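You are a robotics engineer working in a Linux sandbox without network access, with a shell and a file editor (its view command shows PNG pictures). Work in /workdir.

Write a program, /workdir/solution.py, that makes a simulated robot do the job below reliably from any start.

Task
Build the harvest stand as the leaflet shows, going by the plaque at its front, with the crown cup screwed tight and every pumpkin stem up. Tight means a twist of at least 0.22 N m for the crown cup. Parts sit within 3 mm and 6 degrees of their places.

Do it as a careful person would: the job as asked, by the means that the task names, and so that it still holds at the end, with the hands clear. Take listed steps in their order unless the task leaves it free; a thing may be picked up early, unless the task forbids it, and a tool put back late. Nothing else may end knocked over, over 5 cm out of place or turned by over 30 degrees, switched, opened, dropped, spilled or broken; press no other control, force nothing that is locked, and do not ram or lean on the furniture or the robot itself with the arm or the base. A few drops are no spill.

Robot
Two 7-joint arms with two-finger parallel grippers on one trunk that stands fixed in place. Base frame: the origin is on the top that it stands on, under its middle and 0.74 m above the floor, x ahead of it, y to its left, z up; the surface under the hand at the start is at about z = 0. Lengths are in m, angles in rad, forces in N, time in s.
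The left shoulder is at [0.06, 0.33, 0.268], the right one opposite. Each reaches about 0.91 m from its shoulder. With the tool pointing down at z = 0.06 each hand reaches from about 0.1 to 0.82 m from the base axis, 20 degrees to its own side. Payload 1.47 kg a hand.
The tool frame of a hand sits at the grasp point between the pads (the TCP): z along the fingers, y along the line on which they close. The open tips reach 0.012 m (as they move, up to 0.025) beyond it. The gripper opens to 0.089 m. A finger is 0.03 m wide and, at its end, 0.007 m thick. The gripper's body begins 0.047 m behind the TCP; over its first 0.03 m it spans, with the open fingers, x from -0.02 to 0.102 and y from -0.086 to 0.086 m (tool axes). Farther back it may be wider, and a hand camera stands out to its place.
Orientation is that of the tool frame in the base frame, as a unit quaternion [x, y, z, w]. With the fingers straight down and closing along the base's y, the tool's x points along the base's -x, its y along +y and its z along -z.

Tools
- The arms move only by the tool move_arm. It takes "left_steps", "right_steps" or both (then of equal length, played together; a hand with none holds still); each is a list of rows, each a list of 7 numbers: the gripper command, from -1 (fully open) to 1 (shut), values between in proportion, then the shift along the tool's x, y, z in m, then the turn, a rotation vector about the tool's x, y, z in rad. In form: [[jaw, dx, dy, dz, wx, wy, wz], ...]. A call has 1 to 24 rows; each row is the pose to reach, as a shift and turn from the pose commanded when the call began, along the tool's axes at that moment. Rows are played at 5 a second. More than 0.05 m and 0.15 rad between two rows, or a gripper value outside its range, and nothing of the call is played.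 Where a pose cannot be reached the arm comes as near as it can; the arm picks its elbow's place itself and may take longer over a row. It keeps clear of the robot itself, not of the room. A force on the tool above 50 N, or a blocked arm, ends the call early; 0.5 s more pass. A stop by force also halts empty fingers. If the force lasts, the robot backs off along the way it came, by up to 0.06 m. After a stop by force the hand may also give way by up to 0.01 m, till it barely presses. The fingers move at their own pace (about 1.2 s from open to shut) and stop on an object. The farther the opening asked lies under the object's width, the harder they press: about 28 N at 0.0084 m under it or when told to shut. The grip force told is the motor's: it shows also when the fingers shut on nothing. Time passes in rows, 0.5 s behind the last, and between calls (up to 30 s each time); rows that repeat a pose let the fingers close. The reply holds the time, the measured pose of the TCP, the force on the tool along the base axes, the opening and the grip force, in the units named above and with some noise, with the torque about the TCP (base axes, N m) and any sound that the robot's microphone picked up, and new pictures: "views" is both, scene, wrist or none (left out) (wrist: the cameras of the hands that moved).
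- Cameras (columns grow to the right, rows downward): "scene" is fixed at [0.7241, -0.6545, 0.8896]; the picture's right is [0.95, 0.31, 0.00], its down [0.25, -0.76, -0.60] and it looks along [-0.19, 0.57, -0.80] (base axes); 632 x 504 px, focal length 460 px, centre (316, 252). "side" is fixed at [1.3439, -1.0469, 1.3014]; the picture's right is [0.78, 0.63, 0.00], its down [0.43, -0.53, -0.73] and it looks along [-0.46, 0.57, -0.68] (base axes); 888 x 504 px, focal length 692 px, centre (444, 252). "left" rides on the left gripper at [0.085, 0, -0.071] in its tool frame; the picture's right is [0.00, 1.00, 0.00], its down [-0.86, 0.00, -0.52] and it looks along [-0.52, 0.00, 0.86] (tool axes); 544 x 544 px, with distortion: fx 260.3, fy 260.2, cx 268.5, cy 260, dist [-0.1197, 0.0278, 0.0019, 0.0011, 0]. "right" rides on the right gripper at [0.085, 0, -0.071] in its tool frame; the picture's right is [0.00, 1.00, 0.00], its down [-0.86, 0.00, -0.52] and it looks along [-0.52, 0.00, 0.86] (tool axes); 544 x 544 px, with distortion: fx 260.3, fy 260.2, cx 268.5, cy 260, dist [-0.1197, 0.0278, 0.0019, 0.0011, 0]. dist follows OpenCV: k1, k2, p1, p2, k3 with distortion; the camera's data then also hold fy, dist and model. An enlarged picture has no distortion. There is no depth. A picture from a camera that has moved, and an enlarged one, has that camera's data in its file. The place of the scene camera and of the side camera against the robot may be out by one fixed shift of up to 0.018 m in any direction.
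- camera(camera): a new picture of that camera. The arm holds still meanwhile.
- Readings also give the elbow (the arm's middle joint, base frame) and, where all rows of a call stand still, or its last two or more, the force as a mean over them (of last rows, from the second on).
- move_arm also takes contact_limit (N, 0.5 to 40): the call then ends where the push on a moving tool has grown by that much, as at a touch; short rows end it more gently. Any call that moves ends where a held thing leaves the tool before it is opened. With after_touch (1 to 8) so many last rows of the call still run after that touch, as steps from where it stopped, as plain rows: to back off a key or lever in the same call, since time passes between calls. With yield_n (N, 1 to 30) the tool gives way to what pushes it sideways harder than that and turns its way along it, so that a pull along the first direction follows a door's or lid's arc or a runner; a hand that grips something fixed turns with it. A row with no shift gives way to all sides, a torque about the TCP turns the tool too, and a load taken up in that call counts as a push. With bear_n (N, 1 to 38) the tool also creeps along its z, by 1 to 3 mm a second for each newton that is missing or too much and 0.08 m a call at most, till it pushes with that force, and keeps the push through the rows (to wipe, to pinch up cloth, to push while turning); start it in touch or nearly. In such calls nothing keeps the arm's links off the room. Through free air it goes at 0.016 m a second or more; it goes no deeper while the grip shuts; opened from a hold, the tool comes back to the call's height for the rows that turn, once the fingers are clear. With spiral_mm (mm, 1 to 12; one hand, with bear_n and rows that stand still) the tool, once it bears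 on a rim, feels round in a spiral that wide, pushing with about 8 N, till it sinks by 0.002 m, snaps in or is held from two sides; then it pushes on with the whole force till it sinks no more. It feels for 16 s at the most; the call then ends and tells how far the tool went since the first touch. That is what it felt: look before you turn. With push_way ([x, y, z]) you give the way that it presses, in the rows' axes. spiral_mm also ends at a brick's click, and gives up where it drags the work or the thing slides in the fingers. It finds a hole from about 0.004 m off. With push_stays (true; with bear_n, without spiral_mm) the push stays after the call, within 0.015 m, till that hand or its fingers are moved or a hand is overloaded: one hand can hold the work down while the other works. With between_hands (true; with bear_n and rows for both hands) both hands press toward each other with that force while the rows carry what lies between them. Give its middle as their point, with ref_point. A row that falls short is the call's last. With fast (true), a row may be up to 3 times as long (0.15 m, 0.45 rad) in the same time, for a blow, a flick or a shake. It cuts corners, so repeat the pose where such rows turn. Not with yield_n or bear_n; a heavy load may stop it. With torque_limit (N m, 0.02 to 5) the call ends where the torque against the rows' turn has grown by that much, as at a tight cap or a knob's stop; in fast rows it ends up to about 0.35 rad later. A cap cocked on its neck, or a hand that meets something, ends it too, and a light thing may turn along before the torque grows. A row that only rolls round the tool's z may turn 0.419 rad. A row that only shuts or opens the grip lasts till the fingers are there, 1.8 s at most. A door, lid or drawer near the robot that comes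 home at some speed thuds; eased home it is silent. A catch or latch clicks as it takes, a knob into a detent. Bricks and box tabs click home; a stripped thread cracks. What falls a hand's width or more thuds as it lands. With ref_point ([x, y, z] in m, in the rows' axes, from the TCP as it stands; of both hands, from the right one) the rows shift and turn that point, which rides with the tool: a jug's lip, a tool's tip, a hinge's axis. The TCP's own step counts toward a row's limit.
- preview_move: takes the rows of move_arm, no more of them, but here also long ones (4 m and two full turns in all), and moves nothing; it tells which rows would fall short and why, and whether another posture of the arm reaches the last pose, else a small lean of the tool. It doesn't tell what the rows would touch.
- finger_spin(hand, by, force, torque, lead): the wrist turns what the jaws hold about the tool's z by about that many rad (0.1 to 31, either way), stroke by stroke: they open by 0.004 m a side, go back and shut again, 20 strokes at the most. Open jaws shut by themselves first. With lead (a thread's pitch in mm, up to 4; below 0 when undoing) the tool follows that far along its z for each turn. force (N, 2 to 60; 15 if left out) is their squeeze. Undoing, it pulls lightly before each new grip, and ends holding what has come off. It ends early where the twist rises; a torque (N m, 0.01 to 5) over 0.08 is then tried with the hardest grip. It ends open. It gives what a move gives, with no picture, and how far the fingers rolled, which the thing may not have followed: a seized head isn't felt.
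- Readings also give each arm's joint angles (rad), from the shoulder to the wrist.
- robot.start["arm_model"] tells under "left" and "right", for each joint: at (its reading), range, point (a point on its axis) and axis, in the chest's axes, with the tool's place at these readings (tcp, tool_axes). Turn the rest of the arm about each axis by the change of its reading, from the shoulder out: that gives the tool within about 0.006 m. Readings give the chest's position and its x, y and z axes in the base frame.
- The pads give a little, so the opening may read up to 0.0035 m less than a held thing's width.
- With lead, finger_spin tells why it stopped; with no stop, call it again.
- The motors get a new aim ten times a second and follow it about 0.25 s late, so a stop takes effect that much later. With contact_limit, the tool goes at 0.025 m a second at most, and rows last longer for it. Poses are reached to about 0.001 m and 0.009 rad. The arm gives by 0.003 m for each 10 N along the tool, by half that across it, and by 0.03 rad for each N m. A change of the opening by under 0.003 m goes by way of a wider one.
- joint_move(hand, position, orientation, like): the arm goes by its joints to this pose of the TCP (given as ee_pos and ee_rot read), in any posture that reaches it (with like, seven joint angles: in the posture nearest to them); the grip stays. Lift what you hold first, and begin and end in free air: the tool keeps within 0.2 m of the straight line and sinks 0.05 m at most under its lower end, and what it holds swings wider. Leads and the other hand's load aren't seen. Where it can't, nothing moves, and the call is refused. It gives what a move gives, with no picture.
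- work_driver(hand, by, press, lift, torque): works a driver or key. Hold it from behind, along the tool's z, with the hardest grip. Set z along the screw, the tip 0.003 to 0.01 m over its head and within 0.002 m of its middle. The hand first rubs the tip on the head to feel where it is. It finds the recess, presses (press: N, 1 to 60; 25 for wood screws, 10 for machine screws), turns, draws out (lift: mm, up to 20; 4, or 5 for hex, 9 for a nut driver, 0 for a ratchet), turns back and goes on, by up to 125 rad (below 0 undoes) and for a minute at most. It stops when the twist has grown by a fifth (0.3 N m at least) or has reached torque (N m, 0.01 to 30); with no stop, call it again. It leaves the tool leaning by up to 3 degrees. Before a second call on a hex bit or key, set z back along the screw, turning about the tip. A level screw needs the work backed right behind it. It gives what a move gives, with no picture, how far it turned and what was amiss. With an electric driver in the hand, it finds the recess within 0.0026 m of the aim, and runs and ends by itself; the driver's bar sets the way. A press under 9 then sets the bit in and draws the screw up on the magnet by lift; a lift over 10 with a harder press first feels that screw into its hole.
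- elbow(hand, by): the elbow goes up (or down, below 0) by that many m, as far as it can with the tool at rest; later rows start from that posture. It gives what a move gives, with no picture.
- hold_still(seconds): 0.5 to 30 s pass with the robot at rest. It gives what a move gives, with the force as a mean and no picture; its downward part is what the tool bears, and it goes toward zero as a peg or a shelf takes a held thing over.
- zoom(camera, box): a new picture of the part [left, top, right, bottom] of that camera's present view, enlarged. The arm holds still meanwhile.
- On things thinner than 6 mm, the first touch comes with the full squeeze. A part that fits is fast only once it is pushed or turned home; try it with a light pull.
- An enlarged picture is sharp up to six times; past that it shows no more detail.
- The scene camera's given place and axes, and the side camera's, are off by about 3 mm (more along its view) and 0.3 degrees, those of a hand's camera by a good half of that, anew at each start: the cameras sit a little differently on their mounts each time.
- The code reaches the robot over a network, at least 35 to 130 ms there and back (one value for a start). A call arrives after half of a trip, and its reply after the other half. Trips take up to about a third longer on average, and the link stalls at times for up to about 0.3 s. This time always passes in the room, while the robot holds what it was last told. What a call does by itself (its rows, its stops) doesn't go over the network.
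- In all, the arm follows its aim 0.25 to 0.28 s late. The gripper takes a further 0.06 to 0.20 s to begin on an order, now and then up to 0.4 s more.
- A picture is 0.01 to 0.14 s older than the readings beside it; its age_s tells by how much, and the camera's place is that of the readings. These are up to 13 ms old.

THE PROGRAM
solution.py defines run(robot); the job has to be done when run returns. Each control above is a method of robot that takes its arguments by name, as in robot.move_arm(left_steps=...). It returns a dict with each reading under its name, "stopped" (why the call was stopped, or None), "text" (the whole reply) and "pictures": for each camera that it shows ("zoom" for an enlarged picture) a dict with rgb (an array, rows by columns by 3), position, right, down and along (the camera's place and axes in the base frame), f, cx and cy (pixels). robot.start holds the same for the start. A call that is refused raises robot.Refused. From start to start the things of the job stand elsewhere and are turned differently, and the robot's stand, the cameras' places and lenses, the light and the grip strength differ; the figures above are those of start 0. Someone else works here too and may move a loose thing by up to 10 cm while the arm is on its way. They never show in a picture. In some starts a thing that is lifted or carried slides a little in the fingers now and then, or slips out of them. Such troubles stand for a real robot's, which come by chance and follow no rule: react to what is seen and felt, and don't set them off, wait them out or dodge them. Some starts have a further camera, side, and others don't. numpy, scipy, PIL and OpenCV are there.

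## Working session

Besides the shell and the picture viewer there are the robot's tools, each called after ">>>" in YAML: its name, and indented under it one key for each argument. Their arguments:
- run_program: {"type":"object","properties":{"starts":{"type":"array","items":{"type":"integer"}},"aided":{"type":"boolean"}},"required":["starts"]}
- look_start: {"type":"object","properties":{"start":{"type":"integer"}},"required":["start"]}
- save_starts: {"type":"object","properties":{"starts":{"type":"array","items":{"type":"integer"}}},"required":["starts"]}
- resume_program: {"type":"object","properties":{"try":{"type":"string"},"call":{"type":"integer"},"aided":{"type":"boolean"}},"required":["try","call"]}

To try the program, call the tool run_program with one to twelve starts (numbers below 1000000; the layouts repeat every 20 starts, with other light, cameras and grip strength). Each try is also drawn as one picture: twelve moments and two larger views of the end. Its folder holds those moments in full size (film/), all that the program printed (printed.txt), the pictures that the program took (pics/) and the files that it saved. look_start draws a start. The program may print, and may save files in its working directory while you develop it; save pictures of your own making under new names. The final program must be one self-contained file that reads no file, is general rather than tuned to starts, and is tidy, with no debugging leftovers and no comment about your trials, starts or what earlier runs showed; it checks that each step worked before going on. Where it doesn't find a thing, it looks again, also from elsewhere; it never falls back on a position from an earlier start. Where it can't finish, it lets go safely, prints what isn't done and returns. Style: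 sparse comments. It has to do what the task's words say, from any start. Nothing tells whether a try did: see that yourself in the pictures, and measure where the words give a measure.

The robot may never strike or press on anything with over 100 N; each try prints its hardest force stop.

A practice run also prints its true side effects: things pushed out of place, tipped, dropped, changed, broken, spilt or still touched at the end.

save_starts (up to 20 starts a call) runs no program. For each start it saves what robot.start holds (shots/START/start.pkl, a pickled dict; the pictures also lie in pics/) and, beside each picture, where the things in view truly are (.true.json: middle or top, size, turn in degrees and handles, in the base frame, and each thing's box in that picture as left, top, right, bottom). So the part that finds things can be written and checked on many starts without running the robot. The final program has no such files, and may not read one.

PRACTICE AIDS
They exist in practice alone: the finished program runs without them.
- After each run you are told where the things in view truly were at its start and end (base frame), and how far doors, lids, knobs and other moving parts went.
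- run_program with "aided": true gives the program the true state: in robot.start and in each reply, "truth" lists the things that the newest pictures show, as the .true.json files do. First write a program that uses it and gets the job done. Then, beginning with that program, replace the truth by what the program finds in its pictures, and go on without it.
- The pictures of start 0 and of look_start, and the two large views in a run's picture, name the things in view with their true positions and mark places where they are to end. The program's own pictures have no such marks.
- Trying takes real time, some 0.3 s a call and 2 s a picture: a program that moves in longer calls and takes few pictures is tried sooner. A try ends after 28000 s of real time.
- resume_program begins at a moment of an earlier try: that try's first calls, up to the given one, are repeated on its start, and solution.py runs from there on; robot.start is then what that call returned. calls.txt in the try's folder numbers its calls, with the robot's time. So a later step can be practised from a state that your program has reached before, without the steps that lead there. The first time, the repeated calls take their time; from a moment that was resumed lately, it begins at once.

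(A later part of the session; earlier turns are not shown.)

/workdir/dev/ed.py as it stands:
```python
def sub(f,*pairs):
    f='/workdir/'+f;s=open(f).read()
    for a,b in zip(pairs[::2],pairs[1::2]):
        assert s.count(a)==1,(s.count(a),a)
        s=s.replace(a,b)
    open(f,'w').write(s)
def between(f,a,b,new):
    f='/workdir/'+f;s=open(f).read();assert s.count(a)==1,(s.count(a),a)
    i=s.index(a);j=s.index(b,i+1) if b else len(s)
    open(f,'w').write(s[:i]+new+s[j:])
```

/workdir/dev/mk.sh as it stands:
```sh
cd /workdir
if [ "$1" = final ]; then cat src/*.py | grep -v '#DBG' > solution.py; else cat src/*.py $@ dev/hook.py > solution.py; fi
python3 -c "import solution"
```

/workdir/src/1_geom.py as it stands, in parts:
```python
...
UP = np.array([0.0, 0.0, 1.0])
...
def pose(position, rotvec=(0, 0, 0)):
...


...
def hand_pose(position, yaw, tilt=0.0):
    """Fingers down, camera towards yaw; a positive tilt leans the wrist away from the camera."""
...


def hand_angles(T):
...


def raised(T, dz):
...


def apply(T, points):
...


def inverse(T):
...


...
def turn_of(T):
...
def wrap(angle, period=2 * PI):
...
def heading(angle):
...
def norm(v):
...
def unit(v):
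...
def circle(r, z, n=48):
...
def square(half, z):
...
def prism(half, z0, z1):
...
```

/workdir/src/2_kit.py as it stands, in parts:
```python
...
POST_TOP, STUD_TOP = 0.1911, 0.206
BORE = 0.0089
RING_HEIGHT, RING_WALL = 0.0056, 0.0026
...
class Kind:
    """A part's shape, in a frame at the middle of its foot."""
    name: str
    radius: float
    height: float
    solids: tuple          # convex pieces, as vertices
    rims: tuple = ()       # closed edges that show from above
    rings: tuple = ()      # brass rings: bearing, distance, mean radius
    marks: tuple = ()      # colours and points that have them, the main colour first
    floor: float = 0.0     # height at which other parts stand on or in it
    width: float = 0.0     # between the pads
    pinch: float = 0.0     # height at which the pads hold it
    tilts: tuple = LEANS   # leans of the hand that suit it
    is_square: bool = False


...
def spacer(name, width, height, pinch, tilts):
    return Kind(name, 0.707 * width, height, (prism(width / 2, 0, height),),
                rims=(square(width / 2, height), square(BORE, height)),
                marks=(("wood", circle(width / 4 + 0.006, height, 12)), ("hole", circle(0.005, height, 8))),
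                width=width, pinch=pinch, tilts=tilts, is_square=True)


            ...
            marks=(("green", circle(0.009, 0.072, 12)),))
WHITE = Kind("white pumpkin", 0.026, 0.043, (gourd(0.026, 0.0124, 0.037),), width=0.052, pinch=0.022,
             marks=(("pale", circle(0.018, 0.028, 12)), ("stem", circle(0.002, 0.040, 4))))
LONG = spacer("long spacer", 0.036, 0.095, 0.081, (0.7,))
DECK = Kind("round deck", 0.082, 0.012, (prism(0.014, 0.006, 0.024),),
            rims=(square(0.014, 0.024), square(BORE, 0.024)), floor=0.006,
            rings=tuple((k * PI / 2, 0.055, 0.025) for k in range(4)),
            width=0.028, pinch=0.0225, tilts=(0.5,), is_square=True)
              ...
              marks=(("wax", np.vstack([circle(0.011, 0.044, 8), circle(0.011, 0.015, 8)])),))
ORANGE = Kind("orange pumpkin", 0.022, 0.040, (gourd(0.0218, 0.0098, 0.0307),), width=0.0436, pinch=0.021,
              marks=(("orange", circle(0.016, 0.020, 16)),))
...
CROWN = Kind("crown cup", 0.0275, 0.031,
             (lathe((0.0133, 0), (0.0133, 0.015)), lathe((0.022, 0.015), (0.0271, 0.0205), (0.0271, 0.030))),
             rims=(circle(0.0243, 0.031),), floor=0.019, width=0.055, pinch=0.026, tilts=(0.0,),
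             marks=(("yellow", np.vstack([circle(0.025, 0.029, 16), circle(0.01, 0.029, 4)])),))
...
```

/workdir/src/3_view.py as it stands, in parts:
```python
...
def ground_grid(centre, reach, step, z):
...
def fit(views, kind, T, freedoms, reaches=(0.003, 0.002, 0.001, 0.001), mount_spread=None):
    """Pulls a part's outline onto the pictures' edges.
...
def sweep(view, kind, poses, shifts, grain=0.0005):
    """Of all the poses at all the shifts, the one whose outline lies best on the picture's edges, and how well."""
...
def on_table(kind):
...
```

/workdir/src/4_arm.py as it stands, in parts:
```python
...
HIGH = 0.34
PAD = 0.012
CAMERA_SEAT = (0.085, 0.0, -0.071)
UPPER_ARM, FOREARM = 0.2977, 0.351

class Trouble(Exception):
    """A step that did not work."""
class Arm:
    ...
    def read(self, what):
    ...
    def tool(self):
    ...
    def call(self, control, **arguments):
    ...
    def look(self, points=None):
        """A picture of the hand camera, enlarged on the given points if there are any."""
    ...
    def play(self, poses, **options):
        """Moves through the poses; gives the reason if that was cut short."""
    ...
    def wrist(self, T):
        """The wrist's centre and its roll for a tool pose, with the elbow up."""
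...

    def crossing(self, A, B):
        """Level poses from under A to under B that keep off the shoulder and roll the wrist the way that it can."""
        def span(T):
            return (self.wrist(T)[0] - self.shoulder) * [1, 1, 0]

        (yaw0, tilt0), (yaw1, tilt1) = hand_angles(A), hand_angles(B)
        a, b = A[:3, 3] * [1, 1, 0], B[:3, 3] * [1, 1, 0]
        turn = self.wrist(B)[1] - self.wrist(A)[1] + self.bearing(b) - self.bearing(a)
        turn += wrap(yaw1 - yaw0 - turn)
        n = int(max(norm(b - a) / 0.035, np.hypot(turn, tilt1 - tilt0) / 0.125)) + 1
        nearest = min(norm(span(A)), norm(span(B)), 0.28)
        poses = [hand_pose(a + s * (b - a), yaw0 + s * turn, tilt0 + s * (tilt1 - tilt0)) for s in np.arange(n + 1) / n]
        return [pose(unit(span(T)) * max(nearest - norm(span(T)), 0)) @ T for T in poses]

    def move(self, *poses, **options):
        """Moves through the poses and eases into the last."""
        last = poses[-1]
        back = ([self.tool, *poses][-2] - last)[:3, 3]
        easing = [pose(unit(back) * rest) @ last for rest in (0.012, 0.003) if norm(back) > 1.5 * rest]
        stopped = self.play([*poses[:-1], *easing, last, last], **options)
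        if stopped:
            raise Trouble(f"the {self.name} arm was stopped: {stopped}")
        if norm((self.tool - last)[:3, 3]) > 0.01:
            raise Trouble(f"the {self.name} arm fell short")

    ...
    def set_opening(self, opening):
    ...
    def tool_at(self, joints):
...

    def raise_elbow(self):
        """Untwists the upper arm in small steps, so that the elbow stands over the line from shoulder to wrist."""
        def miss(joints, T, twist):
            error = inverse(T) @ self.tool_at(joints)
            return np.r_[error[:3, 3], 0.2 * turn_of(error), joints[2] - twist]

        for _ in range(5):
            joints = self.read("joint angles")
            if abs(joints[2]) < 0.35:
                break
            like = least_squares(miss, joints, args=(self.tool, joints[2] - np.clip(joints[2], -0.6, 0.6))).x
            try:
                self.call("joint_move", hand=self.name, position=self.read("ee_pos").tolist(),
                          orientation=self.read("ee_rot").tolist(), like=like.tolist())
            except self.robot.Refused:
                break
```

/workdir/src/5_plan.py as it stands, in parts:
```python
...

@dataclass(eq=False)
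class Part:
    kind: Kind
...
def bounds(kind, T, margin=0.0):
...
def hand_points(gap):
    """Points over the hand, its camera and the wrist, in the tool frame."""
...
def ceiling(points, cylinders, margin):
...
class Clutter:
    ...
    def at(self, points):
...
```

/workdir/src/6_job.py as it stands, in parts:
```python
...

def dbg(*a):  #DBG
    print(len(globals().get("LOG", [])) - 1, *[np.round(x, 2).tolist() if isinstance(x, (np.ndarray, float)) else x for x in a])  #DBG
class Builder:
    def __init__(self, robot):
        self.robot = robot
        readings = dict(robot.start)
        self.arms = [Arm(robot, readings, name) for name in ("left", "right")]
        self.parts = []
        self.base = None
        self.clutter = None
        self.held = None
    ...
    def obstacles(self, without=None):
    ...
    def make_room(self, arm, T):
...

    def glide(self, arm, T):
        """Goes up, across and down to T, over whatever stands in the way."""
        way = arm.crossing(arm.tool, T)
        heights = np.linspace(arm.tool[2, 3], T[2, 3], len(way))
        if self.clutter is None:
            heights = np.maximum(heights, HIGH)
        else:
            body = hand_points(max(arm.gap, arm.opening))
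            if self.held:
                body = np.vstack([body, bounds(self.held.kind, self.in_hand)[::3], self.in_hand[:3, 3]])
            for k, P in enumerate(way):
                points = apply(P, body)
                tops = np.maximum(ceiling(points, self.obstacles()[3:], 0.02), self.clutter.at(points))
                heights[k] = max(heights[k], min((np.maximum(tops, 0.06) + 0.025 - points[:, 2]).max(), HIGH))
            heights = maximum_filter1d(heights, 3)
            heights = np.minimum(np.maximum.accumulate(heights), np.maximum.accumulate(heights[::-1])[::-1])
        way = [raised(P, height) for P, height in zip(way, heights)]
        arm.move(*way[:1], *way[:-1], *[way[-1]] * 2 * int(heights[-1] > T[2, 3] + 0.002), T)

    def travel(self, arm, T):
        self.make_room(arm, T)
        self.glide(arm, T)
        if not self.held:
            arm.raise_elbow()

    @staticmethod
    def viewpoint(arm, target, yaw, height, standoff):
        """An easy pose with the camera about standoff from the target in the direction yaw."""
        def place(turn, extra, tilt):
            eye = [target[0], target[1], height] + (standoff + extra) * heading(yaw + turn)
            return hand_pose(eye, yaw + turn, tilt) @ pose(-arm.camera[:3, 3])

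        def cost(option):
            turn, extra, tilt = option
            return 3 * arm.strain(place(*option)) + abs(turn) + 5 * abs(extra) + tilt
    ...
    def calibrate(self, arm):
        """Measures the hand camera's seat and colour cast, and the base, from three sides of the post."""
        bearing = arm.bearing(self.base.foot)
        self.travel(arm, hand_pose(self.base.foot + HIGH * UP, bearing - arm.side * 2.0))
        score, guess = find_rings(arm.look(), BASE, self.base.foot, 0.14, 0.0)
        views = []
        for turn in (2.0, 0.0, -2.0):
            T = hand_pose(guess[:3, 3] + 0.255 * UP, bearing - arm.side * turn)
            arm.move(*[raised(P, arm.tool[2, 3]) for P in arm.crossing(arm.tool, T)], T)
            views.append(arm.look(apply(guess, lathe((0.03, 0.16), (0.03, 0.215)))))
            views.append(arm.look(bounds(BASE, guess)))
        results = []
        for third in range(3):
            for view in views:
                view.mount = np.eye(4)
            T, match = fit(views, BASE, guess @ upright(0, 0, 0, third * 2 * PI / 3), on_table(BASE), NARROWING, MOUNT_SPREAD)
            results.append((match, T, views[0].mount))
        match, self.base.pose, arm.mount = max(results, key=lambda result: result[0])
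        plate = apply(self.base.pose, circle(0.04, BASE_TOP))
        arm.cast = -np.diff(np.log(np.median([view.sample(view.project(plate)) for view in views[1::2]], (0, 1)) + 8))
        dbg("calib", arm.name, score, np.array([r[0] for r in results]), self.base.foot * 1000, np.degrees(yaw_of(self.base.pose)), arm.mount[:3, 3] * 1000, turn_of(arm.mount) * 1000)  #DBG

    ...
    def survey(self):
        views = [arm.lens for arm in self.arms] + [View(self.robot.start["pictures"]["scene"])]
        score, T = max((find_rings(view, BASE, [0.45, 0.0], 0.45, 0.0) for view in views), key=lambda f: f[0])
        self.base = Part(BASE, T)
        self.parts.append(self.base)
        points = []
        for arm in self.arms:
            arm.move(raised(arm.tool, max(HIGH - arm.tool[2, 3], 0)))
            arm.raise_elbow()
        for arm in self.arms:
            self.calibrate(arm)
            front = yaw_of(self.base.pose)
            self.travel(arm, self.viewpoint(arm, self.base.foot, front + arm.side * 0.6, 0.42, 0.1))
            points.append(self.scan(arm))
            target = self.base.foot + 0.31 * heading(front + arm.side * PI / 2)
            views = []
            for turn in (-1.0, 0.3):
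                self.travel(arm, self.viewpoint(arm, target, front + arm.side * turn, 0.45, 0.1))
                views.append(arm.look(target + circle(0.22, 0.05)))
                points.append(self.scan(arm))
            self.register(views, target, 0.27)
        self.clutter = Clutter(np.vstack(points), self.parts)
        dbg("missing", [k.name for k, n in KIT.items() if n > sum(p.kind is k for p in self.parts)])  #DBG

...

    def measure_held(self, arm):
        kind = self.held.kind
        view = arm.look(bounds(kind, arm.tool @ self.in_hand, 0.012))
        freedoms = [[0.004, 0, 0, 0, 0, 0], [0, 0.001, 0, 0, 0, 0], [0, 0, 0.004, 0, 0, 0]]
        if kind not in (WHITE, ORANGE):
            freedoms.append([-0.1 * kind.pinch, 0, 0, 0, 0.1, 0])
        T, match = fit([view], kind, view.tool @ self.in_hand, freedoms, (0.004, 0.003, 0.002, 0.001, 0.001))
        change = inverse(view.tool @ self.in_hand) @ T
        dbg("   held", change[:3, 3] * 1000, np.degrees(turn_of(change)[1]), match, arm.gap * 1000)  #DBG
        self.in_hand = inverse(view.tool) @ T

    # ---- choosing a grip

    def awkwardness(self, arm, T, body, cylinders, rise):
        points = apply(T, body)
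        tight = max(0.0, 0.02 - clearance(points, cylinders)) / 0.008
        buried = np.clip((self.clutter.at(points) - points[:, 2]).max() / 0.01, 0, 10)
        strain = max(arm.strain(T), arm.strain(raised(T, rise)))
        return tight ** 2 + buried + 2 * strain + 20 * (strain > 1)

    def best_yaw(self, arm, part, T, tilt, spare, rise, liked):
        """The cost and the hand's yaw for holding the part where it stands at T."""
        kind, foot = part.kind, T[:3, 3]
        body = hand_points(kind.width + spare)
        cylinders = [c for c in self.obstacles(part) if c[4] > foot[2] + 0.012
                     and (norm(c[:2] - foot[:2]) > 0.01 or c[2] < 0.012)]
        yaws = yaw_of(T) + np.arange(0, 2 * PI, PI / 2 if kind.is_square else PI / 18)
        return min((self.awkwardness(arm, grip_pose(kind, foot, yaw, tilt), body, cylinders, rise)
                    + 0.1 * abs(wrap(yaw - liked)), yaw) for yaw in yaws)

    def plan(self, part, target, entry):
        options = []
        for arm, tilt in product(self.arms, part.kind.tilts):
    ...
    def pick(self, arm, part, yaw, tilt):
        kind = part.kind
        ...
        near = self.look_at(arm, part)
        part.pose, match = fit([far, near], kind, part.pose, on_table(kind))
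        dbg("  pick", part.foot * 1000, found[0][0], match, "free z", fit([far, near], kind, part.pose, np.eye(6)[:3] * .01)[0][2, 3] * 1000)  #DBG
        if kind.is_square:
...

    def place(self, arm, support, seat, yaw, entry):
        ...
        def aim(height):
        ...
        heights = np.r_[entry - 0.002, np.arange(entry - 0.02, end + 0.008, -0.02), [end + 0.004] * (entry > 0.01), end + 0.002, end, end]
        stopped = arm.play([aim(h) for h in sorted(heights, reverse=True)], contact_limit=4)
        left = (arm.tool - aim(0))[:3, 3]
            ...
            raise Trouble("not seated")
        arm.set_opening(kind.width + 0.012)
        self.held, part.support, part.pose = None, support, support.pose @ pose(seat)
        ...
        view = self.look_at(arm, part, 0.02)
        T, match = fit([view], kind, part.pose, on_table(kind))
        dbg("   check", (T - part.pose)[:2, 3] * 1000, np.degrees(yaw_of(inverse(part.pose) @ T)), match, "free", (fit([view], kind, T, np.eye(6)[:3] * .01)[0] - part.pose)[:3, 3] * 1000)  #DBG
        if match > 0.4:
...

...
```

```bash
cd /workdir && cat runs/009_start2/printed.txt | cut -c1-260; ls runs/009_start2; tail -3 runs/009_start2/calls.txt | cut -c1-300
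```

```text
19 calib left 0.97 [0.82, 0.59, 0.64] [488.23, -40.47, 0.0] 0.47 [-0.38, 2.37, -0.36] [0.22, -1.18, -2.4]
49 calib right 0.96 [0.85, 0.66, 0.61] [487.56, -40.6, 0.0] 0.09 [-0.41, -1.58, 1.98] [1.27, -0.98, 0.44]
63 missing []
63 thumb pot right 0.59 tilt 0.0 [30.0, 20.09]
67   pick [577.01, -258.95, 8.0] 0.96 0.95 free z 7.92
69    gap 50.9 28.1 [-0.99, 0.88, -0.6] [-0.7, 0.3, 1.0]
71    held [-0.22, 0.18, -0.17] 0.42 0.88 50.9
73    support [-0.37, 0.07] 0.04 0.94 305
74    held [-0.39, 0.12, -0.25] 0.15 0.83 50.2
76    held [0.21, 0.02, 0.1] -0.14 0.9 50.2
77    down None [-0.32, -0.05, 0.08] [-0.8, 0.3, 2.2]
80    check [-0.19, 0.4] -0.0 0.93 free [-0.11, 0.42, 0.15]
80 thumb pot right 0.56 tilt 0.0 [-20.0, 40.13]
84   pick [585.53, -353.96, 8.0] 0.95 0.94 free z 7.5
86    gap 50.8 28.2 [0.14, -0.11, -0.6] [0.0, -0.4, -0.7]
88    held [-0.58, -0.03, -0.0] -0.11 0.9 50.8
90    support [0.05, -0.4] -0.02 0.86 600
91    held [-0.25, 0.02, -0.14] 0.13 0.85 50.8
93    held [0.32, -0.0, 0.17] -0.15 0.88 50.8
94    down None [0.34, 0.3, -0.07] [-0.4, 0.4, -0.3]
97    check [0.5, 0.42] -0.0 0.93 free [0.49, 0.41, -0.03]
97 thumb pot right 0.63 tilt 0.0 [-10.0, -19.89]
102   pick [594.0, -448.35, 8.0] 0.96 0.95 free z 8.06
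104    gap 49.7 27.5 [-0.48, 0.14, -0.3] [-0.3, -0.4, 0.6]
106    held [-0.17, 0.02, -0.1] -0.01 0.95 49.7
108    support [0.25, 0.63] -0.09 0.92 196
109    held [-0.12, 0.04, -0.08] 0.04 0.89 49.7
111    held [0.14, -0.03, 0.08] -0.05 0.89 49.7
118    down None [-0.32, -0.42, 0.01] [-0.3, -0.1, 0.8]
121    check [-0.05, -0.66] -0.0 0.92 free [-0.1, -0.64, -0.1]
121 thyme plug right 0.52 tilt 0.0 [40.0, 20.02]
125   pick [489.91, -264.83, 8.0] 0.81 0.49 free z 4.22
127    gap 41.2 27.8 [-0.85, -0.09, -0.3] [0.1, 0.5, 0.0]
129    held [-8.54, -0.05, -4.96] 6.33 0.63 41.2
131    support [-0.28, -0.02] 0.0 0.86 136
132    held [-0.88, 0.0, -2.3] -0.54 0.71 41.2
134    held [-0.36, -0.02, -0.98] -0.2 0.75 41.2
136    down None [-0.98, 0.09, -0.95] [-2.8, -0.2, 2.0]
139    check [2.11, 0.37] 0.0 0.83 free [5.08, 1.79, 11.07]
139 thyme plug right 0.48 tilt 0.0 [-30.0, 40.02]
143   pick [498.59, -363.29, 8.0] 0.82 0.5 free z 9.93
145    gap 41.1 27.9 [-0.49, -0.06, -0.6] [0.7, -0.1, 0.2]
147    held [-5.72, -0.03, -0.83] 1.98 0.94 41.1
149    support [-0.29, -0.76] 0.0 0.9 157
150    held [-0.06, 0.05, -0.09] -0.08 0.93 41.1
152    held [-0.0, 0.01, -0.07] -0.01 0.94 41.1
154    down None [-0.06, -0.05, 4.96] [-0.2, -0.4, -0.8]
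157    check [1.1, 2.49] 0.0 0.52 free [3.27, 3.62, 8.1]
157 thyme plug right 0.55 tilt 0.0 [-20.0, -19.98]
161   pick [504.73, -456.6, 8.0] 0.84 0.68 free z 8.26
163    gap 41.2 27.5 [-0.45, -0.27, -0.1] [-0.1, -0.1, 0.5]
165    held [-2.7, -0.07, -0.83] 1.87 0.92 41.2
167    support [-0.11, 0.24] -0.0 0.87 158
168    held [-0.13, 0.02, -0.13] 0.07 0.93 41.2
170    held [0.08, -0.02, 0.09] -0.03 0.91 41.2
171    down None [0.04, -0.25, 5.99] [0.2, -0.4, -1.1]
174    check [0.31, -0.17] -0.0 0.74 free [2.79, -0.93, 8.74]
174 white pumpkin right 1.28 tilt -0.26 [40.0, 0.02]
178   pick [387.71, -275.6, 8.0] 0.63 0.55 free z 7.46
180    gap 52.0 27.8 [-0.78, -0.42, 0.1] [0.2, 0.4, 0.8]
182    held [-2.42, 0.71, -2.07] -0.0 0.61 52.0
184    support [-0.24, 0.06] -0.03 0.73 99
185    held [-0.16, -0.36, 0.09] -0.0 0.57 52.0
187    held [-0.38, -0.01, -0.37] 0.0 0.59 52.0
190    down None [0.32, -1.41, -1.03] [0.3, -0.1, -1.7]
193    check [2.53, -1.53] 0.0 0.55 free [4.38, -1.73, 1.47]
193 white pumpkin right 1.55 tilt -0.26 [40.0, 119.99]
197   pick [396.66, -370.32, 8.0] 0.67 0.59 free z 6.44
199    gap 49.5 28.0 [-0.04, -0.05, -0.72] [-0.5, 0.2, 0.3]
201    held [-1.93, -0.24, -1.08] -0.0 0.72 49.5
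203    support [-0.29, -0.85] -0.04 0.95 101
204    held [1.37, -0.26, -2.09] 0.0 0.76 49.5
206    held [-0.19, -0.03, -0.09] 0.0 0.77 49.5
212    down None [0.59, 0.62, -0.76] [0.5, -0.5, 0.2]
215    check [-3.25, 4.71] -0.0 0.6 free [-3.07, 4.99, -0.27]
215 white pumpkin right 1.73 tilt -0.26 [-20.0, -120.05]
220   pick [404.99, -465.25, 8.0] 0.7 0.58 free z 7.61
222    gap 50.7 28.2 [-0.03, 0.01, -1.03] [-0.1, 0.1, 0.6]
224    held [-2.07, 0.55, -1.92] -0.0 0.64 50.7
226    support [0.84, 0.4] -0.01 0.96 101
227    held [0.97, -0.31, 1.15] 0.0 0.62 50.7
229    held [-0.18, -0.05, -0.2] 0.0 0.63 50.7
233    down stopped in row 4 (right hand): the force on the tool changed by as much as was asked; the commanded pose now lies on the row's line, as far along as the tool got [-0.19, 0.14, -0.96] [-0.3, -0.3, -0.3]
236    check [-0.6, -0.84] -0.0 0.67 free [-0.58, -0.78, -0.28]
236 long spacer left 3.41 tilt 0.7 [-90.26, -0.06]
244   pick [346.47, 362.87, 8.0] 0.77 0.76 free z 5.21
246    gap 35.9 27.9 [-1.6, 1.07, -0.59] [0.3, -0.2, 0.8]
248    held [0.98, -0.14, -2.4] -1.21 0.99 35.9
250    support [1.41, 0.37] 0.02 1.0 21
251    held [-2.55, 0.35, -1.05] 1.63 0.92 35.9
254    held [-0.11, 0.02, 0.04] 0.05 0.9 35.9
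261    down stopped in row 2 (left hand): the force on the tool changed by as much as was asked; the commanded pose now lies on the row's line, as far along as the tool got [0.58, 0.41, 162.12] [-0.4, 0.5, 0.2]
Traceback (most recent call last):
  File "solution.py", line 1079, in run
    try:_run(W())
        ~~~~^^^^^
  File "solution.py", line 1054, in run
    Builder(robot).build()
    ~~~~~~~~~~~~~~~~~~~~^^
  File "solution.py", line 1042, in build
    on_post(LONG, BASE_TOP)
    ~~~~~~~^^^^^^^^^^^^^^^^
  File "solution.py", line 1030, in on_post
    return self.install(kind, self.base, z * UP, (STUD_TOP if kind is CROWN else POST_TOP) - z)
           ~~~~~~~~~~~~^^^^^^^^^^^^^^^^^^^^^^^^^^^^^^^^^^^^^^^^^^^^^^^^^^^^^^^^^^^^^^^^^^^^^^^^
  File "solution.py", line 1022, in install
    self.place(arm, support, seat, place_yaw, entry)
    ~~~~~~~~~~^^^^^^^^^^^^^^^^^^^^^^^^^^^^^^^^^^^^^^
  File "solution.py", line 1005, in place
    raise Trouble("not seated")
<run_path>.Trouble: not seated
real 323 cpu 17
calls.txt
film
film.png
log.pkl
pics
printed.txt
solution.py
state.pkl
259 366.1 s move_arm
260 367.0 s move_arm
261 368.3 s move_arm
```

View /workdir/start0/pics/000_scene.png

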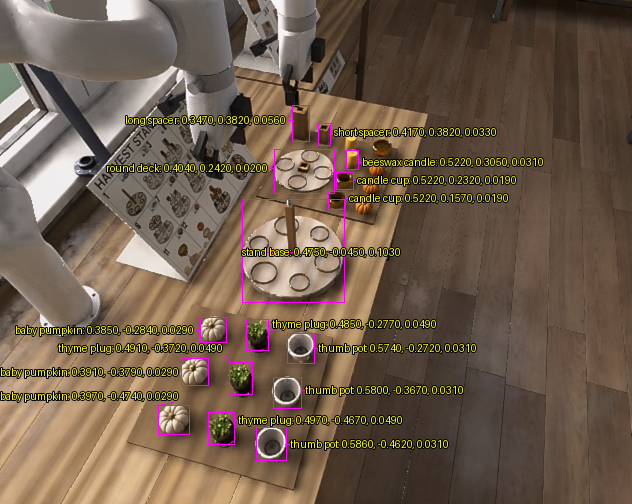

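```bash
cd /workdir/dev && cat > a.py <<'EOF'
from ed import *
between('src/4_arm.py','    def crossing(self','    def move(self','''    def crossing(self, A, B):
        """Level poses from under A to under B, HOP of them to a swing, rolling the wrist the way that it can."""
        a, b = ([self.bearing(T[:3, 3]), norm((T[:3, 3] - self.shoulder)[:2]), *hand_angles(T)] for T in (A, B))
        turn = self.wrist(B)[1] - self.wrist(A)[1] + b[0] - a[0]
        turn += wrap(b[2] - a[2] - turn)
        b[2] = a[2] + turn
        lean = max(abs(a[3]), abs(b[3]))
        swings = int(max(norm((B - A)[:2, 3]) / 0.22, abs(turn) * (0.3 + 1.5 * lean), abs(b[3] - a[3]) / 0.5)) + 1
        return [hand_pose(self.shoulder * [1, 1, 0] + reach * heading(bearing), yaw, tilt)
                for bearing, reach, yaw, tilt in np.linspace(a, b, HOP * swings + 1)]

''')
between('src/4_arm.py','    def raise_elbow(self',None,'''    def swing(self, T):
        """Goes to T by the joints, ending with the elbow straight over the line from shoulder to wrist."""
        def miss(joints):
            error = inverse(T) @ self.tool_at(joints)
            return np.r_[error[:3, 3], 0.2 * turn_of(error), joints[2]]

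        guess = [-self.side * self.bearing(T[:3, 3]), 0, 0, 1.8, 0, 1.3, self.side * self.wrist(T)[1]]
        try:
            reply = self.call("joint_move", hand=self.name, position=T[:3, 3].tolist(),
                              orientation=Rotation.from_matrix(T[:3, :3]).as_quat().tolist(),
                              like=least_squares(miss, guess).x.tolist())
        except self.robot.Refused:
            dbg("REFUSED", LOG[-1][2])  #DBG
            return self.move(T)
        self.confirm(T, reply["stopped"])


''')
sub('src/4_arm.py','''        stopped = self.play([*poses[:-1], *easing, last, last], **options)
        if stopped:
            raise Trouble(f"the {self.name} arm was stopped: {stopped}")
        if norm((self.tool - last)[:3, 3]) > 0.01:
''','''        self.confirm(last, self.play([*poses[:-1], *easing, last, last], **options))

    def confirm(self, T, stopped):
        if stopped:
            raise Trouble(f"the {self.name} arm was stopped: {stopped}")
        if norm((self.tool - T)[:3, 3]) > 0.01:
''','PAD = 0.012\n','PAD = 0.012\nHOP = 6\n')
sub('src/2_kit.py','BORE = 0.0089','BORE = 0.00875','''    return Kind(name, 0.707 * width, height, (prism(width / 2, 0, height),),
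                rims=(square(width / 2, height), square(BORE, height)),''','''    half = width / 2 - 0.0003
    return Kind(name, 0.707 * width, height, (prism(half, 0, height),),
                rims=(square(half, height), square(BORE, height)),''',
'''(prism(0.014, 0.006, 0.024),),
            rims=(square(0.014, 0.024), square(BORE, 0.024)), floor=0.006,''','''(prism(0.0137, 0.008, 0.024),),
            rims=(square(0.0137, 0.024), square(BORE, 0.024)), floor=0.007,''')
between('src/6_job.py','def dbg(','class Builder','''def dbg(*a):  #DBG
    print(len(globals().get("LOG", [])) - 1, *[np.round(x, 2).tolist() if isinstance(x, (np.ndarray, float)) else x for x in a], file=open("dbg.txt", "a"))  #DBG
''')
between('src/6_job.py','    def glide(self','    @staticmethod\n    def viewpoint','''    def glide(self, arm, T):
        """Goes up, across and down to T, over whatever stands in the way."""
        way = arm.crossing(arm.tool, T)
        heights = np.full(len(way), HIGH)
        if self.clutter:
            body = hand_points(max(arm.gap, arm.opening))
            if self.held:
                body = np.vstack([body, bounds(self.held.kind, self.in_hand)[::3], self.in_hand[:3, 3]])
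            for k, P in enumerate(way):
                points = np.vstack([apply(P, body), arm.wrist(P)[0] + WRIST])
                tops = np.maximum(ceiling(points, self.obstacles()[3:], 0.03), self.clutter.at(points))
                heights[k] = min((np.maximum(tops, 0.06) + 0.03 - points[:, 2]).max(), HIGH)
        heights = np.maximum(maximum_filter1d(heights, 2 * HOP + 1), np.linspace(arm.tool[2, 3], T[2, 3], len(way)))
        heights = np.minimum(np.maximum.accumulate(heights), np.maximum.accumulate(heights[::-1])[::-1])
        if heights[0] > arm.tool[2, 3] + 0.005:
            arm.move(raised(way[0], heights[0]))
        for P, height in zip(way[HOP::HOP], heights[HOP::HOP]):
            arm.swing(raised(P, height))
        if heights[-1] > T[2, 3] + 0.002:
            arm.move(T)

    def travel(self, arm, T):
        self.make_room(arm, T)
        self.glide(arm, T)

''')
sub('src/6_job.py','''            T = hand_pose(guess[:3, 3] + 0.255 * UP, bearing - arm.side * turn)
            arm.move(*[raised(P, arm.tool[2, 3]) for P in arm.crossing(arm.tool, T)], T)
''','''            arm.swing(hand_pose(guess[:3, 3] + 0.255 * UP, bearing - arm.side * turn))
''','''            arm.move(raised(arm.tool, max(HIGH - arm.tool[2, 3], 0)))
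            arm.raise_elbow()
''','''            self.glide(arm, raised(arm.tool, max(HIGH - arm.tool[2, 3], 0)))
''')
sub('src/5_plan.py','''@dataclass(eq=False)
class Part:''','''WRIST = circle(0.05, -0.05, 8)


@dataclass(eq=False)
class Part:''')
sub('src/6_job.py','''        points = apply(T, body)
        tight''','''        points = np.vstack([apply(T, body), arm.wrist(T)[0] + WRIST])
        tight''')
EOF
python3 a.py; cd ..; cat runs/010_start3/printed.txt | cut -c1-700; cat runs/009_start3/printed.txt | tail -32 | cut -c1-220
```

```text
stopped in row 3 (left hand): it sank and bears again, or is held from two sides; the commanded pose is now the measured one  0]]
stopped in row 3 (left hand): it sank and bears again, or is held from two sides; the commanded pose is now the measured one [ -0.9   0.8 -71. ] [-1.9 -0.4 -0.2] 7.2999999999999545 ['the left tool went since the first touch', 'stopped in row 3 (left hand)']
real 9 cpu 0
270    support [1.04, -0.33] -0.02 0.97 29
271    held [-0.13, 0.61, -0.01] 0.05 0.8 35.8
274    held [-0.04, -0.29, 0.18] 0.01 0.83 35.8
278    down None [-0.83, -0.8, -0.75] [-1.3, -1.5, -1.3]
281    check [-0.74, 0.37] 0.42 0.99 free [-0.73, 0.39, -1.24]
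281 round deck left 3.39 tilt 0.5 [-90.29, -0.83]
286   pick [410.99, 227.42, 8.0] 0.88 0.71 free z 7.29
288    gap 27.9 20.9 [0.38, -0.79, -0.55] [-0.3, 0.4, -1.2]
290    held [-0.52, -0.06, 0.12] 0.67 0.66 27.9
292    support [0.0, 0.0] -0.0 0.0 0
293    held [-0.25, -0.11, -0.26] -0.12 0.77 27.9
296    held [-0.04, -0.04, -0.02] 0.03 0.73 27.9
300    down stopped in row 2 (left hand): the force on the tool changed by as much as was asked; the commanded pose now lies on the row's line, as far along as the tool got [-0.46, -1.4, 70.21] [-0.2, 0.2, -2.1]
Traceback (most recent call last):
  File "solution.py", line 1079, in run
    try:_run(W())
        ~~~~^^^^^
  File "solution.py", line 1054, in run
    Builder(robot).build()
    ~~~~~~~~~~~~~~~~~~~~^^
  File "solution.py", line 1043, in build
    deck = on_post(DECK, BASE_TOP + LONG.height)
  File "solution.py", line 1030, in on_post
    return self.install(kind, self.base, z * UP, (STUD_TOP if kind is CROWN else POST_TOP) - z)
           ~~~~~~~~~~~~^^^^^^^^^^^^^^^^^^^^^^^^^^^^^^^^^^^^^^^^^^^^^^^^^^^^^^^^^^^^^^^^^^^^^^^^
  File "solution.py", line 1022, in install
    self.place(arm, support, seat, place_yaw, entry)
    ~~~~~~~~~~^^^^^^^^^^^^^^^^^^^^^^^^^^^^^^^^^^^^^^
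  File "solution.py", line 1005, in place
    raise Trouble("not seated")
<run_path>.Trouble: not seated
real 379 cpu 18
```

```bash
cd /workdir/dev && cat > a.py <<'EOF'
from ed import *
between('src/6_job.py','    def measure_held(self','    # ---- choosing','''    def measure_held(self, arm):
        """Measures how the part lies between the fingers."""
        kind = self.held.kind
        view = arm.look(bounds(kind, arm.tool @ self.in_hand, 0.014))
        T = view.tool @ self.in_hand
        ray = unit(apply(inverse(T), view.eye) - kind.height / 2 * UP) * [1, 0, 1]
        across = np.cross(ray, [0, 1, 0])
        freedoms = [[*0.004 * across, 0, 0, 0], [0, 0.001, 0, 0, 0, 0]]
        depths, pivots = [0.0], [0.0]
        if kind not in (WHITE, ORANGE):
            freedoms += [[*0.004 * ray, 0, 0, 0], [-0.1 * kind.pinch, 0, 0, 0, 0.1, 0]]
            depths, pivots = np.arange(-3, 4) * 0.002, np.arange(-2, 3) * 0.06
        if kind.is_square:
            freedoms += [[0, 0.01 * kind.pinch, 0, 0.01, 0, 0], [0, 0, 0, 0, 0, 0.01]]
        if kind is not DECK:
            shifts = np.array([a * across + b * ray for a in np.arange(-14, 15) * 0.0007 for b in depths])
            poses = [T @ pose(kind.pinch * UP, [0, pivot, 0]) @ pose(-kind.pinch * UP) for pivot in pivots]
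            T, score = sweep(view, kind, poses, shifts @ T[:3, :3].T)
        T, match = fit([view], kind, T, freedoms, (0.003, 0.002, 0.001, 0.001) if kind is DECK else (kind.grain,) * 3)
        change = inverse(view.tool @ self.in_hand) @ T  #DBG
        dbg("   held", change[:3, 3] * 1000, np.degrees(turn_of(change)), match, locals().get("score"), arm.gap * 1000)  #DBG
        self.in_hand = inverse(view.tool) @ T

    @staticmethod
    def pinpoint(views, part, reach):
        """Refines the pose of a standing part by its edges; gives the share of them that match."""
        kind, T = part.kind, part.pose
        if not kind.rings:
            T, _ = sweep(views[-1], kind, [T], ground_grid([0, 0], reach, 0.0007, 0.0).reshape(-1, 3))
        return fit(views, kind, T, on_table(kind), (0.003, 0.002, 0.001, 0.001) if kind.rings else (kind.grain,) * 3)

''')
sub('src/2_kit.py','    is_square: bool = False','    grain: float = 0.001   # how far its true outline may stray from this shape\n    is_square: bool = False',
'width=0.052, pinch=0.022,','width=0.052, pinch=0.022, grain=0.002,','width=0.0436, pinch=0.021,','width=0.0436, pinch=0.021, grain=0.002,')
sub('src/6_job.py','''        part.pose, match = fit([far, near], kind, part.pose, on_table(kind))
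''','''        part.pose, match = self.pinpoint([near], part, 0.006)
''','''        T, match = fit([view], kind, part.pose, on_table(kind))
        dbg("   check"''','''        T, match = self.pinpoint([view], part, 0.006)
        dbg("   check"''')
between('src/6_job.py','        stopped = arm.play([aim(h) for h','        arm.set_opening(kind.width + 0.012)','''        stopped = arm.play([aim(h) for h in sorted(heights, reverse=True)], contact_limit=6 if on_post else 4)
        left = (arm.tool - aim(0))[:3, 3]
        dbg("   down", stopped and stopped[:20], left * 1000, arm.read("ft_force"))  #DBG
        for _ in range(3):
            if on_post and left[2] > 0.004:
                r = arm.play([arm.tool] * 3, bear_n=8, spiral_mm=3, push_way=(-arm.tool[2, :3]).tolist())
                left = (arm.tool - aim(0))[:3, 3]
                dbg("   spiral", r, left * 1000, arm.read("ft_force"))  #DBG
                if left[2] > 0.004:
                    r = arm.play([raised(arm.tool, h - left[2]) for h in (0.004, 0.002, -0.001, -0.001)], contact_limit=6)
                    left = (arm.tool - aim(0))[:3, 3]
                    dbg("   down", r and r[:20], left * 1000, arm.read("ft_force"))  #DBG
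        if kind is CROWN or left[2] > end + 0.004:
            raise Trouble("not seated")
''')
EOF
python3 a.py; cd ..; cat dev/job1.py; echo "SKIP_LOWER=1" > dev/job1.py; sh dev/mk.sh dev/job1.py
```

```text
def run(robot):
    import pickle
    b=Builder(robot);self=b;out={'pairs':[],'close':[]}
    def J(a,t): dbg(t,a.name,a.read('joint angles'),a.read('elbow'),a.tool[:3,3])
    def keep(v):
        v=copy(v);v.rgb=v.rgb.astype(np.uint8);v.__dict__.pop('colours',None);return v.__dict__
    views = [arm.lens for arm in self.arms] + [View(self.robot.start["pictures"]["scene"])]
    score, T = max((find_rings(view, BASE, [0.45, 0.0], 0.45, 0.0) for view in views), key=lambda f: f[0])
    self.base = Part(BASE, T);self.parts.append(self.base)
    regular=abs(self.base.foot[1]+.045)<.02
    for arm in self.arms:
        arm.move(raised(arm.tool, 0.36 - arm.tool[2, 3]));J(arm,'start')
        if regular:
            r=arm.call('elbow',hand=arm.name,by=0.2);J(arm,'elbow');print(r['text'][:200])
        arm.raise_elbow();J(arm,'raised')
    def pair(arm):
        a=arm.look();arm.move(pose([0.035,0,0])@arm.tool);arm.settle(arm.tool);out['pairs'].append((keep(a),keep(arm.look())));J(arm,'pair')
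    for arm in self.arms:
        self.calibrate(arm);pair(arm)
        front = yaw_of(self.base.pose)
        target = self.base.foot + 0.31 * heading(front + arm.side * PI / 2)
        views = []
        for turn in (-1.0, 0.3):
            self.travel(arm, self.viewpoint(arm, target, front + arm.side * turn, 0.45, 0.1))
            views.append(arm.look(target + circle(0.22, 0.05)));pair(arm)
        self.register(views, target, 0.27)
    dbg(len(self.parts))
    out['parts']=[(p.kind.name,p.pose) for p in self.parts]
    try:
      if regular:
        for arm,kinds in((self.arms[1],(WHITE,PLUG,POT,BASE)),(self.arms[0],(CROWN,ORANGE,CUP,CANDLE,BASE))):
            for kind in kinds:
                p=[p for p in self.parts if p.kind is kind][0]
                for k,turn in enumerate((-2.1,-0.7,0.7,2.1)):
                    T=hand_pose(p.foot+(0.25 if kind is BASE else 0.105)*UP,arm.bearing(p.foot)+turn)
                    if k==0:self.travel(arm,T)
                    else: arm.move(*arm.crossing(arm.tool,T,T[2,3]))
                    e=[]
                    for j in range(3):
                        e.append((arm.tool-T)[:3,3]*1000)
                        if k%2:arm.call('hold_still',seconds=0.5)
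                        else:arm.move(T)
                    if kind in(POT,CUP):dbg(k,np.array(e))
                    v=arm.look(bounds(kind,p.pose,0.012)) if kind is not BASE else arm.look(apply(p.pose,lathe((0.03,0.16),(0.03,0.215))))
                    out['close'].append((arm.name,kind.name,p.pose,keep(v)))
                    if kind is BASE: out['close'].append((arm.name,kind.name,p.pose,keep(arm.look(bounds(kind,p.pose)))))
                J(arm,kind.name)
    finally: pickle.dump(out,open('out.pkl','wb'))
```

>>> run_program:
  starts: [4,5]
  aided: true

```text
start 4: the program ran to its end; ended at 382 s after 313 calls; force stops 0; side effects: harvest crown is still touched; picture: runs/011_start4/film.png
truly, at the start (base frame, m): stand base middle [0.482, -0.047, 0.103], turned 91.0 degrees; thumb pot middle [0.582, -0.43, 0.031], turned 92.0 degrees; thyme plug middle [0.493, -0.433, 0.049], turned 92.0 degrees; baby pumpkin middle [0.393, -0.437, 0.029], turned 92.0 degrees; thumb pot middle [0.579, -0.335, 0.031], turned 92.0 degrees; thyme plug middle [0.49, -0.338, 0.049], turned 92.0 degrees; baby pumpkin middle [0.389, -0.342, 0.029], turned 132.0 degrees; thumb pot middle [0.575, -0.24, 0.031], turned 92.0 degrees; thyme plug middle [0.486, -0.243, 0.049], turned 92.0 degrees; baby pumpkin middle [0.386, -0.247, 0.029], turned 172.0 degrees; long spacer middle [0.368, 0.377, 0.056], turned 86.0 degrees; short spacer middle [0.438, 0.372, 0.033], turned 86.0 degrees; round deck middle [0.414, 0.233, 0.02], turned 86.0 degrees; candle cup middle [0.526, 0.14, 0.019], turned 86.0 degrees; beeswax candle middle [0.537, 0.287, 0.031], turned 86.0 degrees; candle cup middle [0.531, 0.215, 0.019], turned 86.0 degrees
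truly, at the end (base frame, m): stand base middle [0.482, -0.047, 0.103], turned 91.0 degrees; thumb pot middle [0.582, -0.43, 0.031], turned 92.0 degrees; thyme plug middle [0.493, -0.433, 0.049], turned 92.0 degrees; baby pumpkin middle [0.393, -0.437, 0.029], turned 92.0 degrees; thumb pot middle [0.579, -0.335, 0.031], turned 92.0 degrees; thyme plug middle [0.49, -0.338, 0.049], turned 92.0 degrees; baby pumpkin middle [0.389, -0.342, 0.029], turned 132.0 degrees; thumb pot middle [0.575, -0.24, 0.031], turned 92.0 degrees; thyme plug middle [0.486, -0.243, 0.049], turned 92.0 degrees; baby pumpkin middle [0.386, -0.247, 0.029], turned 172.0 degrees; long spacer middle [0.482, -0.048, 0.072], turned -179.0 degrees; short spacer middle [0.482, -0.047, 0.168], turned 91.0 degrees; round deck middle [0.483, -0.048, 0.131], turned -178.0 degrees; candle cup middle [0.481, 0.007, 0.138], turned 68.0 degrees; beeswax candle middle [0.481, 0.007, 0.154], turned 48.0 degrees; candle cup middle [0.486, -0.102, 0.138], turned 67.0 degrees
Traceback (most recent call last):
  File "solution.py", line 1129, in run
    try:_run(W())
        ~~~~^^^^^
  File "solution.py", line 1100, in run
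    Builder(robot).build()
    ~~~~~~~~~~~~~~~~~~~~^^
  File "solution.py", line 1096, in build
    into(ORANGE, on_post(CROWN, 0.193))
                 ~~~~~~~^^^^^^^^^^^^^^
  File "solution.py", line 1076, in on_post
    return self.install(kind, self.base, z * UP, (STUD_TOP if kind is CROWN else POST_TOP) - z)
           ~~~~~~~~~~~~^^^^^^^^^^^^^^^^^^^^^^^^^^^^^^^^^^^^^^^^^^^^^^^^^^^^^^^^^^^^^^^^^^^^^^^^
  File "solution.py", line 1068, in install
    self.place(arm, support, seat, place_yaw, entry)
    ~~~~~~~~~~^^^^^^^^^^^^^^^^^^^^^^^^^^^^^^^^^^^^^^
  File "solution.py", line 1051, in place
    raise Trouble("not seated")
<run_path>.Trouble: not seated
real 651 cpu 18

start 5: the program ran to its end; ended at 394 s after 316 calls; force stops 0; side effects: harvest crown is still touched; picture: runs/011_start5/film.png
truly, at the start (base frame, m): stand base middle [0.49, -0.045, 0.103], turned 89.0 degrees; thumb pot middle [0.593, -0.436, 0.031], turned 92.0 degrees; thyme plug middle [0.504, -0.438, 0.049], turned 92.0 degrees; baby pumpkin middle [0.404, -0.442, 0.029], turned 92.0 degrees; thumb pot middle [0.59, -0.341, 0.031], turned 92.0 degrees; thyme plug middle [0.501, -0.343, 0.049], turned 92.0 degrees; baby pumpkin middle [0.401, -0.347, 0.029], turned 132.0 degrees; thumb pot middle [0.588, -0.246, 0.031], turned 92.0 degrees; thyme plug middle [0.499, -0.249, 0.049], turned 92.0 degrees; baby pumpkin middle [0.398, -0.251, 0.029], turned 172.0 degrees; long spacer middle [0.351, 0.363, 0.056], turned 93.0 degrees; short spacer middle [0.421, 0.366, 0.033], turned 93.0 degrees; round deck middle [0.414, 0.225, 0.02], turned 93.0 degrees; candle cup middle [0.536, 0.146, 0.019], turned 93.0 degrees; beeswax candle middle [0.529, 0.294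, 0.031], turned 93.0 degrees; candle cup middle [0.533, 0.221, 0.019], turned 93.0 degrees
truly, at the end (base frame, m): stand base middle [0.49, -0.045, 0.103], turned 89.0 degrees; thumb pot middle [0.593, -0.436, 0.031], turned 92.0 degrees; thyme plug middle [0.504, -0.438, 0.049], turned 92.0 degrees; baby pumpkin middle [0.404, -0.442, 0.029], turned 92.0 degrees; thumb pot middle [0.59, -0.341, 0.031], turned 92.0 degrees; thyme plug middle [0.501, -0.343, 0.049], turned 92.0 degrees; baby pumpkin middle [0.401, -0.347, 0.029], turned 132.0 degrees; thumb pot middle [0.588, -0.246, 0.031], turned 92.0 degrees; thyme plug middle [0.499, -0.249, 0.049], turned 92.0 degrees; baby pumpkin middle [0.398, -0.251, 0.029], turned 172.0 degrees; long spacer middle [0.49, -0.045, 0.072], turned 179.0 degrees; short spacer middle [0.49, -0.045, 0.168], turned 89.0 degrees; round deck middle [0.49, -0.044, 0.131], turned 179.0 degrees; candle cup middle [0.492, 0.011, 0.138], turned 62.0 degrees; beeswax candle middle [0.493, 0.011, 0.154], turned 41.0 degrees; candle cup middle [0.49, -0.098, 0.138], turned 62.0 degrees
Traceback (most recent call last):
  File "solution.py", line 1129, in run
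    try:_run(W())
        ~~~~^^^^^
  File "solution.py", line 1100, in run
    Builder(robot).build()
    ~~~~~~~~~~~~~~~~~~~~^^
  File "solution.py", line 1096, in build
    into(ORANGE, on_post(CROWN, 0.193))
                 ~~~~~~~^^^^^^^^^^^^^^
  File "solution.py", line 1076, in on_post
    return self.install(kind, self.base, z * UP, (STUD_TOP if kind is CROWN else POST_TOP) - z)
           ~~~~~~~~~~~~^^^^^^^^^^^^^^^^^^^^^^^^^^^^^^^^^^^^^^^^^^^^^^^^^^^^^^^^^^^^^^^^^^^^^^^^
  File "solution.py", line 1068, in install
    self.place(arm, support, seat, place_yaw, entry)
    ~~~~~~~~~~^^^^^^^^^^^^^^^^^^^^^^^^^^^^^^^^^^^^^^
  File "solution.py", line 1051, in place
    raise Trouble("not seated")
<run_path>.Trouble: not seated
real 658 cpu 18
```

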